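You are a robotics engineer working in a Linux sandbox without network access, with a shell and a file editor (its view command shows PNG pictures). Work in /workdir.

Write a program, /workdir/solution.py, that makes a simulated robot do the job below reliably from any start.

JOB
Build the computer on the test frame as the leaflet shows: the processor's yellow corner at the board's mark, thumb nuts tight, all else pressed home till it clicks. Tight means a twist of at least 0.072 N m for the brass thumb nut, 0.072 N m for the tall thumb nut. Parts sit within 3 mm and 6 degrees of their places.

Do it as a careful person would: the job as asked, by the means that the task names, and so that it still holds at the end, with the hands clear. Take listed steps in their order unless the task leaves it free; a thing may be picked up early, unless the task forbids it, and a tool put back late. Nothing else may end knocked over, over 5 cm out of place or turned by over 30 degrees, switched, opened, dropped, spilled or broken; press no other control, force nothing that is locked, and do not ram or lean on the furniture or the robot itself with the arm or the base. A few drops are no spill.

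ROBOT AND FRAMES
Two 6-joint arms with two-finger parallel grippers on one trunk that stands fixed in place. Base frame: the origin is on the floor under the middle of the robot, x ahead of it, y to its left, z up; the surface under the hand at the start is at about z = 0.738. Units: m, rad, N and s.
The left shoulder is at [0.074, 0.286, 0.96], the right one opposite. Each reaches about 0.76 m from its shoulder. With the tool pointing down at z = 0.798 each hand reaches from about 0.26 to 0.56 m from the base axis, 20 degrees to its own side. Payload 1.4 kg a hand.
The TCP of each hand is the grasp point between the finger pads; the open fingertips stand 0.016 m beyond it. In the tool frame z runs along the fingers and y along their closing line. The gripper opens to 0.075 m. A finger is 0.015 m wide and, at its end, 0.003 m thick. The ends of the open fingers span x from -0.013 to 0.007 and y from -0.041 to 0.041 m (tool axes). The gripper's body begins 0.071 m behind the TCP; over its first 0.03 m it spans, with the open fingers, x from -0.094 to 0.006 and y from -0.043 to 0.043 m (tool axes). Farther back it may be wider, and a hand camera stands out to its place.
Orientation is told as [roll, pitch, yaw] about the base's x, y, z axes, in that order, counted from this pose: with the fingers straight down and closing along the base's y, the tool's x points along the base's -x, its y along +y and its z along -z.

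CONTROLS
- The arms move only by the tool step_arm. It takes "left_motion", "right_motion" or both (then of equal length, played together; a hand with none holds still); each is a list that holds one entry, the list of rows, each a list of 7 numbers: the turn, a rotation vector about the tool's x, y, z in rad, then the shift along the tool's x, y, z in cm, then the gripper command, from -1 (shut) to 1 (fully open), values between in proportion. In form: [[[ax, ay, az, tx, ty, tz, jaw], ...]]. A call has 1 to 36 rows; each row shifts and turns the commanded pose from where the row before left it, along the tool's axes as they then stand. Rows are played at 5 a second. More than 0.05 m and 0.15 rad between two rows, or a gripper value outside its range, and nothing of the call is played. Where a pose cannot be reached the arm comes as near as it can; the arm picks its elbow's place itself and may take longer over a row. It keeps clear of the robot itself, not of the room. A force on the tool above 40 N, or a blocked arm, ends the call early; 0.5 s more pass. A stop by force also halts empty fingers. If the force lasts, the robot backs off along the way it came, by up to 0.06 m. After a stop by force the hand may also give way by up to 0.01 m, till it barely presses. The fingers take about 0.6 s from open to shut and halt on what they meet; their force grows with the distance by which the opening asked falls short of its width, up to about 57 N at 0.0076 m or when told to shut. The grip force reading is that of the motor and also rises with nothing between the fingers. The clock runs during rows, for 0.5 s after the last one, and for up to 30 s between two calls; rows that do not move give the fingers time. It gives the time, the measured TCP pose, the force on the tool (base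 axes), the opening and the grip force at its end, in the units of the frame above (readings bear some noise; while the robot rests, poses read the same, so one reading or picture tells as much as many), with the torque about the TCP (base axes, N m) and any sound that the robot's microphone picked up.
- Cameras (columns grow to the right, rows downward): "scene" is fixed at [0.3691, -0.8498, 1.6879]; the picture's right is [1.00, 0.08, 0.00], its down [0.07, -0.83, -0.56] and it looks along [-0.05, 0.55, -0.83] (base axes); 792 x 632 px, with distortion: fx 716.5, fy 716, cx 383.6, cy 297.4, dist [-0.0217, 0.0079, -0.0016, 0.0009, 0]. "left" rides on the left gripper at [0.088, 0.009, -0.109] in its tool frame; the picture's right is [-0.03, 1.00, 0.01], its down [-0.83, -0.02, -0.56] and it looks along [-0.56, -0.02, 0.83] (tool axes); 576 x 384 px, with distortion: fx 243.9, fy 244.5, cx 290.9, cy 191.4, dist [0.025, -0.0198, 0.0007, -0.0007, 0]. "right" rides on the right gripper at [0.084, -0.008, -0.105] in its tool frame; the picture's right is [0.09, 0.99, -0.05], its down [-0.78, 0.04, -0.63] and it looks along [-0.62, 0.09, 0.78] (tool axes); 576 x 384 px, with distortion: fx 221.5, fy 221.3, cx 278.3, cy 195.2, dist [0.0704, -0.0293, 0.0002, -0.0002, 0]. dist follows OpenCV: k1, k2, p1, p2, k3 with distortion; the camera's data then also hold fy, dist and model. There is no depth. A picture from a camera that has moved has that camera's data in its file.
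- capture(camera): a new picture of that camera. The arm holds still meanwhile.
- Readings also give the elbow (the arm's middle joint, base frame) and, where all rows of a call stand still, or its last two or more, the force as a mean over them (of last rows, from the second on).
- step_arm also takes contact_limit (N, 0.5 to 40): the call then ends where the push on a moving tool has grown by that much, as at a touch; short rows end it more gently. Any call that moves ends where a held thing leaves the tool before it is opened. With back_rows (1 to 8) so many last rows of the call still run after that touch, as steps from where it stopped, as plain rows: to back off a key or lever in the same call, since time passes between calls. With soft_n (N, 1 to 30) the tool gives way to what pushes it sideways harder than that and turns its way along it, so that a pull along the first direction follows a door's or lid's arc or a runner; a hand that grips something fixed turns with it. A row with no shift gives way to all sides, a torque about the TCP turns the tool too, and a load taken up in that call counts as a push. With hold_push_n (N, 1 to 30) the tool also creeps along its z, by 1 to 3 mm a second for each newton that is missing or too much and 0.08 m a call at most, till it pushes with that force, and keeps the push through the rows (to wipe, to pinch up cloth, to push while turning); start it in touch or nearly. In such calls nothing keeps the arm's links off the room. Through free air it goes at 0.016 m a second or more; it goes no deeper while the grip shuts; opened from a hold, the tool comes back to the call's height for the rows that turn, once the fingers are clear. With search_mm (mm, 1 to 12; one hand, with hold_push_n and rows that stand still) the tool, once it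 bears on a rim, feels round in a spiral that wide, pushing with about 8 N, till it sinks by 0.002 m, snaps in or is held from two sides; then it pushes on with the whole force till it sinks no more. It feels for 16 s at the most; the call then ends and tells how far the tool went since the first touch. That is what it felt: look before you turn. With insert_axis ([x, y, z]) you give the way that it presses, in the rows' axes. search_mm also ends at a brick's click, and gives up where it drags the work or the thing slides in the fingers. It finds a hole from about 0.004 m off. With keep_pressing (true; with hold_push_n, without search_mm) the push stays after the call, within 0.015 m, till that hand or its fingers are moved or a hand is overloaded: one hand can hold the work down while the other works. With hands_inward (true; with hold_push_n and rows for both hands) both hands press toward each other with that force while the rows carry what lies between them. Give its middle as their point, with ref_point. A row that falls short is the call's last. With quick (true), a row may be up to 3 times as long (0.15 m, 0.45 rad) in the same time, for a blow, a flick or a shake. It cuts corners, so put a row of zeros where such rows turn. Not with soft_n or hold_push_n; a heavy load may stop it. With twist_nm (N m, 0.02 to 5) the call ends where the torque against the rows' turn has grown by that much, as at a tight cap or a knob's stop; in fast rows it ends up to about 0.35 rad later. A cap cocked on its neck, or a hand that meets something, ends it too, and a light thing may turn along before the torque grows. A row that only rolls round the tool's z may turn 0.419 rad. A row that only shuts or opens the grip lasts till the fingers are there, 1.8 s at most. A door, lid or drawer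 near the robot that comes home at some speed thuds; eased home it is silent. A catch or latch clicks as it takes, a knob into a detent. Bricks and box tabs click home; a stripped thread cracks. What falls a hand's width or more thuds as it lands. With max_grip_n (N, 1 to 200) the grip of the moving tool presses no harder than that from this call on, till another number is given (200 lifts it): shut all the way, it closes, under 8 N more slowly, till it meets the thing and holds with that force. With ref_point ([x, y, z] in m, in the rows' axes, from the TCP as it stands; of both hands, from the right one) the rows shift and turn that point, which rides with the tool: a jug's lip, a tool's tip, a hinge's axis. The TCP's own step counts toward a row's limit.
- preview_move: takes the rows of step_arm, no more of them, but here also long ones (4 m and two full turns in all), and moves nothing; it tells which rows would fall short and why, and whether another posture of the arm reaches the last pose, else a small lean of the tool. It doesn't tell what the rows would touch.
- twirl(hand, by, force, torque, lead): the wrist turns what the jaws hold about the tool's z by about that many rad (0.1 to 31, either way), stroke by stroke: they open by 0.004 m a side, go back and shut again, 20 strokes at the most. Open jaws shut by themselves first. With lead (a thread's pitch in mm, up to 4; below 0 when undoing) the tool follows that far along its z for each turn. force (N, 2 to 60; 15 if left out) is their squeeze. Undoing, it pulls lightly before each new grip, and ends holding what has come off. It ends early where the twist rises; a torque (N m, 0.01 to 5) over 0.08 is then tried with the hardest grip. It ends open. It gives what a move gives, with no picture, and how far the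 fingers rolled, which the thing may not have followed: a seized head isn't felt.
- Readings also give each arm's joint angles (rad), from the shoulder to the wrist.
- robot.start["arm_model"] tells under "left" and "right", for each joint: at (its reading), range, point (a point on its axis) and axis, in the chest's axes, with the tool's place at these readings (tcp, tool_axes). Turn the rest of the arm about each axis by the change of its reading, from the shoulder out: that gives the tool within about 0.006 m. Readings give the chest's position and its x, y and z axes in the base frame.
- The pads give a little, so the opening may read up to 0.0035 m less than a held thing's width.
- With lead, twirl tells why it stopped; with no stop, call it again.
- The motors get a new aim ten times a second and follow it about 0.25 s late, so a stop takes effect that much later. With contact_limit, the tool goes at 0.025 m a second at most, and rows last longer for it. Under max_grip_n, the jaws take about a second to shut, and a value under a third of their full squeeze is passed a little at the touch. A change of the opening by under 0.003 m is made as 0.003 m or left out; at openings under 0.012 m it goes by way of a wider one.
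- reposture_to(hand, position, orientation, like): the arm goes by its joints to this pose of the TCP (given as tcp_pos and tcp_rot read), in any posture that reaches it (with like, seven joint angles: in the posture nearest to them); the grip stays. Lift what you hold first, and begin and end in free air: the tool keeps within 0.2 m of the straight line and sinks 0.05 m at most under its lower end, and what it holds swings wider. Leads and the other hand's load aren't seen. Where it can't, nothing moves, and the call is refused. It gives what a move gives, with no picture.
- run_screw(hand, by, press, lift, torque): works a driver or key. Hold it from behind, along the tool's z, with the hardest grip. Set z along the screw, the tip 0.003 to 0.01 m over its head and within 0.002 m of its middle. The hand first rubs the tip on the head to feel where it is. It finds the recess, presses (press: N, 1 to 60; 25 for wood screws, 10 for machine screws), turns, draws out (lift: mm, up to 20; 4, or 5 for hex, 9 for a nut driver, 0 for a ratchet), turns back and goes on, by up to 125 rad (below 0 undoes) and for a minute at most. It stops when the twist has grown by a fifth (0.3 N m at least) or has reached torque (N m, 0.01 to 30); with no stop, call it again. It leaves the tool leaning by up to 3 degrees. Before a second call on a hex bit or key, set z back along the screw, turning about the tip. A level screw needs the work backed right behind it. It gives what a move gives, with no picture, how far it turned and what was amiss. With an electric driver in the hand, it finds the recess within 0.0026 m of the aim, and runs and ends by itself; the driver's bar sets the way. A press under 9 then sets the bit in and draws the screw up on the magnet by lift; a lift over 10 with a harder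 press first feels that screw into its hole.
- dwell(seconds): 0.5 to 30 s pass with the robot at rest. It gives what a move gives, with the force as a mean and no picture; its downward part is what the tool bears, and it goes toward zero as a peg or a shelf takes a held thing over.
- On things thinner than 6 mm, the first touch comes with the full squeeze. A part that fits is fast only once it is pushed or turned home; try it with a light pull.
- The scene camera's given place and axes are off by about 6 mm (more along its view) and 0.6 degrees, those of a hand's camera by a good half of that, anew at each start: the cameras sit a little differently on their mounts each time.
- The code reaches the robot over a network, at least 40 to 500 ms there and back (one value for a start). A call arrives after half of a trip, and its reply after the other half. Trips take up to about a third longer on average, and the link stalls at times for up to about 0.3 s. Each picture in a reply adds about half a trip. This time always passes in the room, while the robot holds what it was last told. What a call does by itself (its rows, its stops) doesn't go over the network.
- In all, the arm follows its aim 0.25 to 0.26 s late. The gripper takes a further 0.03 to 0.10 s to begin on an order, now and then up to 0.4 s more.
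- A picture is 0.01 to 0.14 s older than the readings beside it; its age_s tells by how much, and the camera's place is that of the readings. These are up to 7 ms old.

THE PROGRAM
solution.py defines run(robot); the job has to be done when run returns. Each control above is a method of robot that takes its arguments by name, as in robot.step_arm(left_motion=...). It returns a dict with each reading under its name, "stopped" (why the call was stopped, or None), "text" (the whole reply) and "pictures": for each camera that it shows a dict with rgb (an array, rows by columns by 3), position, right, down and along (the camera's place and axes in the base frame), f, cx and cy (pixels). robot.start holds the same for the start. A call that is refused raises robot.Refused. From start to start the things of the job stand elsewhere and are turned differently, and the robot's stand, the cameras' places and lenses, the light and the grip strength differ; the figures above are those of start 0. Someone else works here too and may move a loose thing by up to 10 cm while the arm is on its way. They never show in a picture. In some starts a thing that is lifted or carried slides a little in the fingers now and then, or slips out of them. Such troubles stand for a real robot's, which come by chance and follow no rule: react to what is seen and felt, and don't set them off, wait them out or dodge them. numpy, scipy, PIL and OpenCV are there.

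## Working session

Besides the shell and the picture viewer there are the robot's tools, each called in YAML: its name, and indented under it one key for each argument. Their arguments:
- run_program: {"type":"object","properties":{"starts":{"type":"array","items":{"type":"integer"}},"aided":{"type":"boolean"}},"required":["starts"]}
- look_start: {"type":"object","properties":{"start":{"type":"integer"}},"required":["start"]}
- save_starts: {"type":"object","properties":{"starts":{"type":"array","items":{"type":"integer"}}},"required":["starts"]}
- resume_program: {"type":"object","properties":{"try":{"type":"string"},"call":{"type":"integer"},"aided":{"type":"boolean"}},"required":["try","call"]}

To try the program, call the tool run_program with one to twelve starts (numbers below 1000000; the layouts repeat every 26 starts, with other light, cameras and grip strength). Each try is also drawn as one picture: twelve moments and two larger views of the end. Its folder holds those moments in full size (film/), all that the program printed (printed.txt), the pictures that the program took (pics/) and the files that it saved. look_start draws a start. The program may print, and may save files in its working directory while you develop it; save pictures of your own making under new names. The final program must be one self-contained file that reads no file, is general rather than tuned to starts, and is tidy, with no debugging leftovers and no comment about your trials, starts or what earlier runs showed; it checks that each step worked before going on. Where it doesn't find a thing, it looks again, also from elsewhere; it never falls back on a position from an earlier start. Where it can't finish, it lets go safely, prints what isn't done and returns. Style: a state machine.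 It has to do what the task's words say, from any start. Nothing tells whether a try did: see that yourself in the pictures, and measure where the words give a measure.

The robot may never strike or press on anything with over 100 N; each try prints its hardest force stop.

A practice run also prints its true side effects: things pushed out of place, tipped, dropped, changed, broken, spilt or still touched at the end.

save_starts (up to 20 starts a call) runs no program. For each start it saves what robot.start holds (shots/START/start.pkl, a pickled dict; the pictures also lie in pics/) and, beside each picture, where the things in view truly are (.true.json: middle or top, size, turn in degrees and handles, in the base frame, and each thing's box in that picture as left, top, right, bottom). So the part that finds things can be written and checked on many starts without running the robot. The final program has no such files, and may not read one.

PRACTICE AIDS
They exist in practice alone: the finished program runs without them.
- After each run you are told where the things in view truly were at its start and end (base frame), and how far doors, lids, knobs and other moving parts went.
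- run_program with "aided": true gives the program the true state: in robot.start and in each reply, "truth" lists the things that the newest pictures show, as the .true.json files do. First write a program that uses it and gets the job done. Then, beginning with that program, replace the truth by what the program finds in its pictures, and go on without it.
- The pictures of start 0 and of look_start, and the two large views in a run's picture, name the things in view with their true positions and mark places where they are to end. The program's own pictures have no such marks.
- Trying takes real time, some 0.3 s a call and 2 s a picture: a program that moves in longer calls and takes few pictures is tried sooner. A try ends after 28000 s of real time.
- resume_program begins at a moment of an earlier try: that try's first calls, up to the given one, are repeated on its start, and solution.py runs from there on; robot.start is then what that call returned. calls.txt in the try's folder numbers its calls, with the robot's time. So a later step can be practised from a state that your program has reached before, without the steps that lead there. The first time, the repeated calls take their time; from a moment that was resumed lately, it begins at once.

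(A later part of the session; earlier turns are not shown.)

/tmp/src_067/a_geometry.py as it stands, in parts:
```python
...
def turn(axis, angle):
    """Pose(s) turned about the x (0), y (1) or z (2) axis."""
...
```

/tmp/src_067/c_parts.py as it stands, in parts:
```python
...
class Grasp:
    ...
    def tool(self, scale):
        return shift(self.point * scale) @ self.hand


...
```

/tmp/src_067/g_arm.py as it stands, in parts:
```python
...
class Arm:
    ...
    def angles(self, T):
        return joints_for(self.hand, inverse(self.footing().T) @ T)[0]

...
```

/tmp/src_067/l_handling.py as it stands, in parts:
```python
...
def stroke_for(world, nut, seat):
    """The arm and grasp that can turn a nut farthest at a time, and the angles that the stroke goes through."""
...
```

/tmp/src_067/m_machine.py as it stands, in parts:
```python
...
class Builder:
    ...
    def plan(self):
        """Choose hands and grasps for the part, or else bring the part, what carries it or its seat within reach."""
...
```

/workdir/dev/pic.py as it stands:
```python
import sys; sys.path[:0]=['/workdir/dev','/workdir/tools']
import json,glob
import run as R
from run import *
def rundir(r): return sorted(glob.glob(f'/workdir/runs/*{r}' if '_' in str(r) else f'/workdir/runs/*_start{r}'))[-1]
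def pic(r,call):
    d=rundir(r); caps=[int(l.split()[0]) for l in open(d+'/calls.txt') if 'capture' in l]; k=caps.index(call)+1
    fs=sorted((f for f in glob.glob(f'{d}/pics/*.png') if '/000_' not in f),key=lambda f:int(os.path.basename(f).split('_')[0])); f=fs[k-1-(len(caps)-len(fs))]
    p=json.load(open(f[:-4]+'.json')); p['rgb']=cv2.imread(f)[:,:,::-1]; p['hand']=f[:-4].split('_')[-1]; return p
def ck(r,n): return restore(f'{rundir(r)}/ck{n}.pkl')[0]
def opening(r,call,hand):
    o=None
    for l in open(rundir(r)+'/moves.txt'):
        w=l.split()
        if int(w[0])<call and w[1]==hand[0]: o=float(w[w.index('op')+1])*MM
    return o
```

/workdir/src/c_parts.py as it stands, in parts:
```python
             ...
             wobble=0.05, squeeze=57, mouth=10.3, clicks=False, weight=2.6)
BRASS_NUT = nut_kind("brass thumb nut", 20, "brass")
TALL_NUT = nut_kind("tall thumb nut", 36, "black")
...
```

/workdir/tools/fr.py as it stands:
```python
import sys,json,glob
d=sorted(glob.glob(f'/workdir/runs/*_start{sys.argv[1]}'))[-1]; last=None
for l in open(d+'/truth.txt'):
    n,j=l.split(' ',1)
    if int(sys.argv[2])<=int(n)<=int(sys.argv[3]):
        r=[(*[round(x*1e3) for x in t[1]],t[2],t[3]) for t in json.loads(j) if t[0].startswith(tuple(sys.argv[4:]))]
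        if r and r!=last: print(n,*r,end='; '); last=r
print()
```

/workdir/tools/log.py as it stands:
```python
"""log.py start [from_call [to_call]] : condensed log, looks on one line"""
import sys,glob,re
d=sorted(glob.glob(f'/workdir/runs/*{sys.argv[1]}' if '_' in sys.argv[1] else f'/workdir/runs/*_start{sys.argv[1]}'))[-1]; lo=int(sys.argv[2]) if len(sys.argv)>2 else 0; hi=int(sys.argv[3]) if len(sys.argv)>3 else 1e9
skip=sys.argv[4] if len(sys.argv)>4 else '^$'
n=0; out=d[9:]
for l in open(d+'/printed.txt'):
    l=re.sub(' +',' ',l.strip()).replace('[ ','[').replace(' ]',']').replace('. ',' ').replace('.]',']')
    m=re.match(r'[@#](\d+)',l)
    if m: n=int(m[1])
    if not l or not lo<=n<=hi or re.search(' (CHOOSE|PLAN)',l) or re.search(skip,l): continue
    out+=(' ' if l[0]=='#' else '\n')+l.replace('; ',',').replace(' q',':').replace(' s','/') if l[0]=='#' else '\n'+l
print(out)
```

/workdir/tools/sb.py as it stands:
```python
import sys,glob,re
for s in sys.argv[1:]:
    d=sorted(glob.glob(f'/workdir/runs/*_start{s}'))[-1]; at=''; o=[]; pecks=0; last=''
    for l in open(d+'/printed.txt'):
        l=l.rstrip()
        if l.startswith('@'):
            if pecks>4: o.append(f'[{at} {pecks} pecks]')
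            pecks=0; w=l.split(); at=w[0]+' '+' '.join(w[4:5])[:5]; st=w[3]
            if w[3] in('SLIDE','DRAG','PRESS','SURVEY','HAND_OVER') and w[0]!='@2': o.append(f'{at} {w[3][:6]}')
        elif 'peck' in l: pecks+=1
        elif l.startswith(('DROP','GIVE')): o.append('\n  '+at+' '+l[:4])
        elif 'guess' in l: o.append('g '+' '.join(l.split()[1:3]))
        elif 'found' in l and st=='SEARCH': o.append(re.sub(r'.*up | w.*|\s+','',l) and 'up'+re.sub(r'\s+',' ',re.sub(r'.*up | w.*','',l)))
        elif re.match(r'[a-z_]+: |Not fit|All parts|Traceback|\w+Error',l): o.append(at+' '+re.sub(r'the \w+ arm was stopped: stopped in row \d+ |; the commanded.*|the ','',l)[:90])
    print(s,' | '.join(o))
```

```bash
cd /workdir && sed -n '160,211p' src/h_world.py; sed -n '255,301p' src/k_finding.py; grep -n "perch" src/*.py | cut -c1-150; sed -n '200p;234,239p' src/c_parts.py | cut -c1-200
```

```text
        damping = np.linalg.inv(self.belief.covariance(seen.J) + spread(2, 3)) * 0.1
        miss = to_twist(inverse(seen.T) @ fit.pose) + np.linalg.solve(fit.information + damping, fit.gradient)
        return seen.J, miss, fit.information / 4

    def learn(self, J, miss, information):
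        self.belief.update(J, miss, information / max(1, self.belief.surprise(J, miss, information) / 14) ** 2)

    def see_fingers(self, view):
        """The fingers in a picture tell where the camera sits on the hand."""
        seen = view.arm.mount.placed().inverse()
        fit = Fit(view, Shape(finger_solids(view.arm.opening)), seen.T, self.belief.covariance(seen.J) + spread(0.3, 1),
                  [(Shape(palm_solids(view.arm.opening)), seen.T)], (12, 6, 3, 2))
        self.last = fit, 0, 0  #DBG
        if fit.quality > 0.55:
            J, miss, information = self.reading(seen, fit)
            self.learn(J, miss, blunted(information, play(np.eye(4), shift((0, 0, 0.012)), 1.2, 0.4)))

    def tell_apart(self, view, thing, fit, doubt, others):
        """Add to the evidence on which way round a thing lies, and return the fit for the likeliest way."""
        fits = [fit] + [Fit(view, thing.shape, fit.pose @ turned, doubt, others, (5, 3, 2)) for turned in thing.lookalikes[1:]]
        thing.evidence += lookalike_evidence(view, thing.shape, [one.pose for one in fits], others)
        thing.evidence += [one.quality * min(fit.length, 150) for one in fits]
        best, ways = thing.evidence.argmax(), thing.lookalikes
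        thing.relabel(ways[best])
        thing.evidence = thing.evidence[abs(ways[best] @ ways[:, None] - ways).sum((2, 3)).argmin(1)] - thing.evidence[best]
        return fits[best]

    def track(self, view, thing):
        """Refine a thing's pose. True: it is there; False: it is not; None: the view does not show its place."""
        held, freedom = isinstance(thing.parent, Arm), thing.freedom()
        seen, shape, others = self.seen_from(view, thing.placed()), thing.shape, self.bodies(view, [thing])
        doubt = 2 * self.belief.covariance(seen.J) + spread(0.3, 0.5)
        fit = search(view, shape, seen.T, doubt, others)
        if fit.length < 15:
            return None
        if fit.quality < 0.55 or self.belief.surprise(*self.reading(seen, fit)) > 12:
            moved = search(view, shape, fit.pose, doubt + freedom, others)
            fit = moved if moved.quality > fit.quality + (0.1 if held else 0.02) else fit
        self.last = fit, self.belief.surprise(*self.reading(seen, fit)), self.reading(seen, fit)[1]  #DBG
        if fit.quality + (0.4 * max(colour_match(view, shape, fit.pose, others), 0) if thing.kind in NUTS else 0) < 0.4:
            return False
        if not held and thing.certainty < 400:
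            fit = self.tell_apart(view, thing, fit, doubt + 0.1 * freedom, others)
        J, miss, information = self.reading(self.seen_from(view, thing.placed()), fit)
        if held and view.arm.hand != thing.parent.hand:
            information = blunted(information, range_doubt(fit.pose, shape.middle))
        for share in (0.03, 0.2, 1, 4):
            if fit.quality > 0.5 and self.belief.surprise(J, miss, information) > 14:
                thing.doubt(share)
        thing.looks = thing.looks + 1 if held else 1
        self.learn(J, miss, information / thing.looks ** 2)
        return True


def fallen_poses(world, clues, kind):
    """The poses of a part that the clues speak for most, a few for each of the likeliest places."""
    step, found = 0.003 + kind.shape.radius / 5, []
    places = np.mgrid[0.1:0.9:step, -0.8:0.8:step, 0.004:0.09:step].reshape(3, -1).T + world.level * UP
    places = places[world.chart.room(places) > 0]
    votes = sum(one.for_places(places) for one in clues)
    while len(found) < 36 and votes.max() > 0:
        place = places[votes.argmax()]
        votes[norm(places - place) < kind.shape.radius] = 0
        found += bred_poses(nearest_to(clues, place), kind, place)
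    chosen = []
    for score, T in sorted(found, key=lambda entry: -entry[0]):
        if score > 0.05 and sum(norm((T - other)[:3, 3]) < 2 * kind.shape.radius for other in chosen) < 4 + 2 * (len(chosen) < 6):
            chosen.append(T)
    return [T @ shift(-kind.shape.middle * world.size) for T in chosen[:14]]


def consensus(world, clues, thing, T, tilt):
    """Sightings of a part in the one pose near T that suits all views best, and their weight. It may tilt by so many degrees."""
    middle = shift(apply(T, thing.shape.middle[None])[0])
    views = [one.view for one in nearest_to(clues, middle[:3, 3])]
    for wobble in (tilt, tilt / 3):
        H, g = np.linalg.inv(play(T, middle, (wobble + 0.01, wobble + 0.01, 10), (10, 10, wobble / 2 + 0.01))), np.zeros(6)
        for one in (Sighting(world, view, thing.kind, T, wobble) for view in views):
            information = blunted(one.fit.information, play(T, middle, 1.5, 2.5)) * one.score
            H, g = H + information, g + information @ to_twist(inverse(T) @ one.view.arm.camera().T @ one.fit.pose)
        T = T @ from_twist(np.linalg.solve(H, g))
    group = sorted((Sighting(world, view, thing.kind, T, 0, expected=True) for view in views), key=lambda one: -one.score)
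    for one in group:
        one.wobble = min(tilt, 6)
    return sum(one.score * one.fit.quality / (1 + (one.aside / 0.004) ** 2) - 0.04 * min(one.fit.length / 50, 1) for one in group), group


def best_guess(world, views, thing):
    """The weight of the likeliest group of sightings of a part that has strayed, and that group, which gives its hint.
    Lying flat on the table counts for more."""
    clues, kind = [Clues(world, view, thing.kind) for view in views], thing.kind
    resting = sorted(sightings_of(world, views, [thing], True), key=lambda one: -one.score)[:6]
    guesses = [(1.2 + 0.05 * one.rest[2, 2], one.rest, kind.wobble) for one in resting]
    guesses += [(1, T, 10) for T in [*fallen_poses(world, clues, kind), thing.hint] if T is not None]
    results = [(favour, *consensus(world, clues, thing, T, tilt)) for favour, T, tilt in guesses]
    thing.guesses = results  #DBG
    weight, group = max(((favour * weight, group) for favour, weight, group in results if group), key=lambda one: one[0], default=(0, []))
    thing.hint = group[0].rest if weight > 0.01 else thing.hint
    return weight, group
src/c_parts.py:169:    of both in which it may be set down. perch: how high its holder keeps it (mm); wobble: how far it may tilt
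src/c_parts.py:175:                 perch=0.0, wobble=0.5, squeeze=30, mouth=0.0, clicks=True, handed=False, weight=0.0):
src/c_parts.py:179:        self.perch, self.wobble, self.squeeze, self.mouth = perch * MM, wobble, squeeze, mouth * MM
src/c_parts.py:207:                 lookalikes=yaws(4)[1:], tumbles=[OVERTURNED], perch=11.2, squeeze=15, mouth=2.6, clicks=False)
src/c_parts.py:226:              lookalikes=[turn(2, np.pi), *shift(7 * MM * UP) @ OVERTURNED @ yaws(2)], tumbles=ON_Y_FACES, stable=(), perch=3.5,
src/c_parts.py:231:             turns=2, tumbles=[ON_Y_FACES[0], ON_X_FACES[0]], stable=(0, 1), perch=3.5, mouth=10, handed=True)
src/k_finding.py:29:    for perch, count in ({kind.perch: kind.usual_rests} | ({0.0: len(kind.rests)} if strayed else {})).items():
src/k_finding.py:30:        level = world.level + perch * world.size
src/k_finding.py:93:        sightings = sightings_of(world, views, missing, strayed and kind.perch > 0)
src/m_machine.py:196:        if (remote or np.isinf(route.taking.min())) and thing.parent is world.table and not (thing.kind.perch and self.leg):
             wobble=0.05, squeeze=57, mouth=10.3, clicks=False, weight=2.6)
            lookalikes=[turn(1, np.pi)], rests=ON_X_FACES, stable=(0, 1), wobble=5, mouth=6.5, handed=True)
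TRAY = Kind("slotted stand", tray_solids(), pinch([(-35, -32.1, 7)], ALONG_X, 49.8, VERY_TIP, FINE)
            + pinch([(-35, -32.1, 7)], ALONG_Y, 9.6, VERY_TIP, cost=0.5) + pinch([(50, -32.1, 8)], ALONG_X, 20.8, VERY_TIP, FINE, 1),
            lookalikes=yaws(2)[1:], wobble=0.05, squeeze=40)
CARRIER = Kind("chip carrier", carrier_solids())
SHOULDER_BAR = Shape(shoulder_bar_solids())
```

```bash
cd /workdir && python tools/sb.py 444 445 451 454 456 460 461 464 467 | sed 's/ | g [0-9. ]*//g; s/ *| up\[[^]]*\]//g; s/ | @[0-9]* \(proce\|fan\) PRESS//g; s/ | \[@[0-9]* [a-z]* [5-9] pecks\]//g; s/brass thumb nut/nut/g' | cut -c1-1300
cat > /tmp/prof.py <<'E'
import sys; sys.path[:0]=['/workdir/dev']
from pic import *
import resource
for r,n in (('460',580),('462',815),('461',1501),('461',448),('464',332)):
    b=ck(r,n); w=b.world; arm,g,an=stroke_for(w,b.thing,b.seat); k=int(np.ptp(an)/.23)+2
    q=arm.angles(b.seat.T@turn(2,np.linspace(an[0],an[-1],k))@g.tool(w.size)); print(r,round(g.lean/DEG),k,(abs(np.diff(q,axis=0)).max(0)*1e3).round(),(abs(np.diff(q,axis=0)).sum(0)*1e3).round())
print(resource.getrusage(0).ru_maxrss/1e3)
b=ck('446',772); t=time.time(); print(b.plan(),time.time()-t,resource.getrusage(0).ru_maxrss/1e3)
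E
python /tmp/prof.py
```

```text
444 @70 mainb DRAG | [@142 brass 16 pecks] | @520 brass insert: right arm was stopped: out of reach | @697 mainb SLIDE | @777 brass tighten: (left hand): held thing left tool | @968 proce insert: right arm was stopped: out of reach | @1020 proce take: processor lies otherwise than was thought | @1022 proce take: (right hand): held thing left tool | @1781 memor HAND_O | @1805 memor HAND_O | @1908 netwo HAND_O | @1949 netwo All parts are fitted.
445 [@90 mainb 6 pecks] | @465 brass tighten: (right hand): held thing left tool | [@820 proce 10 pecks] | @882 stora take: storage module is not where it was | @1450 memor HAND_O | @1489 memor PRESS | @1539 memor HAND_O | @1590 memor check: memory module does not sit on its seat | @1744 netwo HAND_O | @1796 netwo All parts are fitted.
451 [@86 mainb 10 pecks] | @722 mainb SLIDE | @814 brass tighten: (left hand): held thing left tool | @1552 fan insert: fan guard does not go into its seat | [@1552 fan 28 pecks] | @1707 fan insert: fan guard does not go into its seat | [@1707 fan 28 pecks] | [@1860 fan 10 pecks] | @2057 memor HAND_O | @2115 boot insert: boot stick has slid too far in fingers | @2206 netwo HAND_O | @2227 netwo HAND_O | @2248 netwo HAND_O | @2304 netwo All parts are fitted.
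454 [@489 brass 6 pecks] | @522 brass tighten: (left hand): held thing left tool | @676 mainb SLIDE | @755 brass tighten: (right hand): held thing left tool | @927 proce insert: (right hand): held thing left tool | @1117 tall check: tall thumb nut does not sit on its seat | @1675 slott SLIDE | @1708 memor HAND_O | @1731 memor HAND_O | @1774 memor PRESS | @1827 memor HAND_O | @1849 memor HAND_O | @1951 netwo HAND_O | @1992 slott SLIDE | @2008 mainb SLIDE | @2033 mainb All parts are fitted.
456 [@254 brass 5 pecks] | @559 mainb SLIDE | @835 proce take: processor lies otherwise than was thought | @1456 memor HAND_O | @1475 memor HAND_O | @1498 memor HAND_O | @1631 netwo HAND_O | @1671 netwo All parts are fitted.
460 [@241 brass 18 pecks] | @580 brass tighten: (left hand): held thing left tool | @807 stora insert: left arm was stopped: out of reach | @1295 slott SLIDE | @1453 netwo HAND_O | @1492 netwo All parts are fitted.
461 @286 brass insert: nut does not go into its seat | [@286 brass 28 pecks] | [@393 brass 14 pecks] | @448 brass tighten: (right hand): held thing left tool | @777 mainb SLIDE | @842 brass tighten: jaws missed nut | @1196 tall tighten: jaws missed tall thumb nut | @1244 tall tighten: jaws missed tall thumb nut | @1285 tall tighten: jaws missed tall thumb nut | @1322 tall tighten: jaws missed tall thumb nut | @1376 tall tighten: jaws missed tall thumb nut | @1420 tall tighten: jaws missed tall thumb nut | @1463 tall tighten: jaws missed tall thumb nut | @1825 fan insert: (right hand): arm was blocked (hand on something outside) | @1961 memor take: memory module lies otherwise than was thought | @1983 memor HAND_O | @2007 memor HAND_O | @2125 boot check: boot stick does not sit on its seat | @2169 boot HAND_O | @2244 netwo HAND_O | @2279 mainb SLIDE | @2302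 mainb All parts are fitted.
464 [@295 brass 6 pecks] | @656 mainb SLIDE | @1500 slott SLIDE | @1577 memor HAND_O | @1688 netwo HAND_O | @1730 slott SLIDE | @1749 mainb SLIDE | @1770 mainb SLIDE | @1786 mainb All parts are fitted.
467 @435 brass tighten: (left hand): held thing left tool | @651 brass tighten: (left hand): held thing left tool | @1274 cooli DRAG | @1453 memor HAND_O | @1473 memor HAND_O | @1494 memor HAND_O | @1514 memor HAND_O | @1552 memor PRESS | @1607 memor insert: memory module has slid too far in fingers | [@1607 memor 26 pecks] | @1910 memor HAND_O | @1940 memor HAND_O | @2139 netwo HAND_O | @2181 netwo check: network card does not sit on its seat | @2234 netwo PRESS | @2262 netwo All parts are fitted.
460 35 10 [ 30.  94. 199. 218. 139. 242.] [ 220.  412.  888. 1044. 1053. 1964.]
462 40 7 [ 33.  63. 138. 153. 152. 205.] [ 183.  199.  441.  499.  854. 1153.]
461 30 11 [ 24.  98. 194. 215. 125. 260.] [ 180.  454.  918. 1125.  977. 2354.]
461 20 16 [  9.  56. 108. 132.  78. 237.] [  79.  440.  876. 1223.  698. 3410.]
464 10 17 [  5.   1.   2.  39.  37. 222.] [  52.    5.   13.  412.  352. 3444.]
109.592
   slide L 40.0 21.5 [ 29.5 -52.2  20. ] 9.3 4.2 0.7
State.SLIDE 24.824354887008667 697.86
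```

```bash
cd /workdir && python tools/log.py 461 1180 1325 | cut -c1-330; awk '($1>=1205 && $1<=1240)' runs/069_start461/moves.txt | sed 's/| bias[^|]*//; s/ F .*//' | cut -c1-120; python tools/fr.py 461 1190 1620 tall | cut -c1-1200
```

```text
runs/069_start461 #1183 r tall:80/1 #1185 r tall:82/0
held [-0.5 0.6 -0.3] c622
@1185 t2012 real2703 INSERT tall thumb nut #1187 r mainb:64/15,test:73/39,tall:66/1 #1189 r mainb:63/2,test:71/16,tall:66/1 #1192 r mainb:65/16,test:61/20,tall:60/8
peck 0.0 0.0 [0.5 6.7 0.6 -1.5 -0.3 3.7]
@1195 t2030 real2722 CHECK tall thumb nut #1196 r mainb:63/7,test:71/6,tall:60/2
sits [-2.5 -14.9 -4 -1.5 -0.5 3.5]
@1196 t2030 real2723 TIGHTEN tall thumb nut
stroke right 30.0 130.0 #1198 r mainb:58/434,test:74/3,tall:77/10 #1203 r mainb:61/60 #1205 r mainb:63/8 #1212 r mainb:64/4,test:72/34 #1222 r mainb:64/3,test:71/21 #1232 r mainb:64/17,test:70/7
tighten: the jaws missed the tall thumb nut
@1238 t2101 real2813 RECOVER tall thumb nut #1243 r mainb:69/38
@1243 t2110 real2821 CHECK tall thumb nut #1244 r mainb:69/9,test:81/14,tall:73/2
sits [-9.7 9.2 -0 0.2 -0 2.1]
@1244 t2110 real2821 TIGHTEN tall thumb nut
stroke right 30.0 130.0 #1246 r mainb:61/27,test:77/7,tall:76/2 #1251 r mainb:65/6 #1253 r mainb:65/2
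twist 2.2 0.014 #1274 r mainb:64/3,test:72/12
tighten: the jaws missed the tall thumb nut
@1279 t2158 real2881 RECOVER tall thumb nut #1284 r mainb:71/31
@1284 t2167 real2889 CHECK tall thumb nut #1285 r mainb:70/6,test:80/12,tall:70/1
sits [-2.4 9.4 -0.1 0.2 0 2.1]
@1285 t2167 real2890 TIGHTEN tall thumb nut
stroke right 30.0 130.0 #1287 r mainb:65/11,test:77/9,tall:76/2 #1289 r mainb:65/2 #1292 r mainb:62/12
twist 2.5 0.032 #1313 r mainb:64/20,test:73/8
tighten: the jaws missed the tall thumb nut
@1316 t2208 real2934 RECOVER tall thumb nut #1321 r mainb:67/108
@1321 t2217 real2942 CHECK tall thumb nut #1322 r mainb:71/2,test:82/25,tall:71/0
sits [0.5 5.8 0 0.1 0 1.5]
@1322 t2217 real2943 TIGHTEN tall thumb nut
stroke right 30.0 130.0 #1324 r mainb:60/253,test:75/10,tall:73/2
1206 r q 475 995 -585 -482 485 1248 | lag -2 -22 12 -11 -8 -2 | op 21.0
1207 r q 475 990 -585 -485 485 1239 | lag -2 -22 -4 -5 3 -7 | op 21.0
1208 r q 474 989 -584 -485 486 1236 | lag -1 -21 -5 -5 2 -4 | op 11.5
1209 r q 658 946 -486 -614 -512 -1105 | lag 1 12 -11 24 15 -18 | op 11.5
1210 r q 657 946 -485 -602 -506 -1110 | lag 2 12 -11 12 9 -13 | op 21.6
1211 r q 471 992 -580 -487 492 1239 | lag -5 15 -13 7 8 6 | op 21.6
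1213 r q 473 996 -590 -484 492 1239 | lag -2 12 -7 4 10 5 | op 21.6
1214 r q 474 996 -588 -482 494 1239 | lag -4 12 -8 2 8 5 | op 10.9
1215 r q 654 946 -481 -621 -501 -1103 | lag 6 14 -18 33 6 -21 | op 10.9
1216 r q 656 947 -488 -595 -501 -1115 | lag 4 13 -12 7 6 -8 | op 21.0
1217 r q 468 1002 -602 -466 497 1239 | lag -2 7 4 -11 6 5 | op 21.0
1218 r q 468 1002 -601 -466 497 1239 | lag -2 7 4 -11 6 6 | op 11.5
1219 r q 657 954 -498 -599 -499 -1114 | lag 3 7 -1 12 3 -9 | op 10.9
1220 r q 657 956 -502 -594 -499 -1117 | lag 3 5 4 6 3 -7 | op 21.0
1221 r q 473 993 -580 -485 492 1237 | lag -6 16 -16 7 10 8 | op 21.0
1223 r q 473 992 -583 -485 492 1236 | lag -6 18 -17 9 13 9 | op 21.0
1224 r q 473 992 -583 -486 492 1237 | lag -6 18 -17 10 12 8 | op 11.2
1225 r q 655 950 -490 -610 -501 -1107 | lag 5 13 -14 25 7 -15 | op 10.9
1226 r q 658 957 -510 -583 -499 -1115 | lag 3 6 5 -2 5 -7 | op 21.0
1227 r q 465 1000 -593 -466 498 1241 | lag 2 11 -9 -8 7 6 | op 21.0
1228 r q 464 1004 -601 -460 499 1243 | lag 2 8 -1 -14 6 4 | op 10.9
1229 r q 660 951 -491 -601 -489 -1104 | lag 0 12 -13 16 -5 -16 | op 10.9
1230 r q 660 956 -505 -581 -490 -1115 | lag 0 7 1 -4 -3 -6 | op 20.7
1231 r q 467 998 -592 -473 491 1237 | lag -1 14 -10 -1 14 9 | op 20.7
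1233 r q 478 997 -592 -474 497 1244 | lag 5 -24 15 -16 9 2 | op 20.7
1234 r q 478 997 -592 -479 498 1246 | lag 6 -25 15 -10 8 0 | op 11.5
1235 r q 657 955 -494 -609 -512 -1105 | lag 8 5 -6 22 19 -17 | op 11.2
1236 r q 657 955 -496 -599 -498 -1107 | lag 9 5 -4 11 6 -16 | op 21.3
1237 r q 464 991 -592 -400 479 1234 | lag 6 18 -7 -78 26 11 | op 21.0
1238 r q 464 991 -592 -431 480 1234 | lag 7 18 -7 -47 26 11 | op 0.0
1239 l q 1006 -58 279 -178 -28 -35 | lag -20 11 -38 42 3 17 | op 21.3
1240 r q 464 991 -592 -431 480 1234 | lag 7 18 -7 -47 26 11 | op 0.0
1192 (461, 337, 747, 158.0, 89) (484, -27, 803, -167.0, 0); 1196 (461, 337, 747, 158.0, 89) (484, -27, 803, -166.0, 0); 1212 (461, 337, 747, 158.0, 89) (484, -27, 802, 74.0, 0); 1222 (461, 337, 747, 158.0, 89) (484, -27, 802, 179.0, 0); 1232 (461, 337, 747, 158.0, 89) (484, -27, 802, -29.0, 0); 1243 (461, 337, 747, 158.0, 89) (484, -27, 802, -160.0, 0); 1274 (461, 337, 747, 158.0, 89) (484, -27, 802, 173.0, 0); 1284 (461, 337, 747, 158.0, 89) (484, -27, 801, 39.0, 0); 1313 (461, 337, 747, 158.0, 89) (484, -27, 801, 23.0, 0); 1352 (461, 337, 747, 158.0, 89) (484, -27, 801, 1.0, 0); 1363 (461, 337, 747, 158.0, 89) (484, -27, 801, 148.0, 0); 1375 (461, 337, 747, 158.0, 89) (484, -27, 801, 20.0, 0); 1402 (461, 337, 747, 158.0, 89) (484, -26, 801, 0.0, 0); 1411 (461, 337, 747, 158.0, 89) (484, -26, 801, 149.0, 0); 1419 (461, 337, 747, 158.0, 89) (484, -26, 801, 140.0, 0); 1450 (461, 337, 747, 158.0, 89) (484, -26, 801, -180.0, 0); 1462 (461, 337, 747, 158.0, 89) (484, -26, 800, 43.0, 0); 1492 (461, 337, 747, 158.0, 89) (484, -26, 801, 93.0, 0); 1500 (461, 337, 747, 158.0, 89) (484, -26, 801, 92.0, 0); 1531 (461, 337, 747, 158.0, 89) (484, -26, 800, 55.0, 0); 1542 (461, 337, 747, 158.0, 
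```

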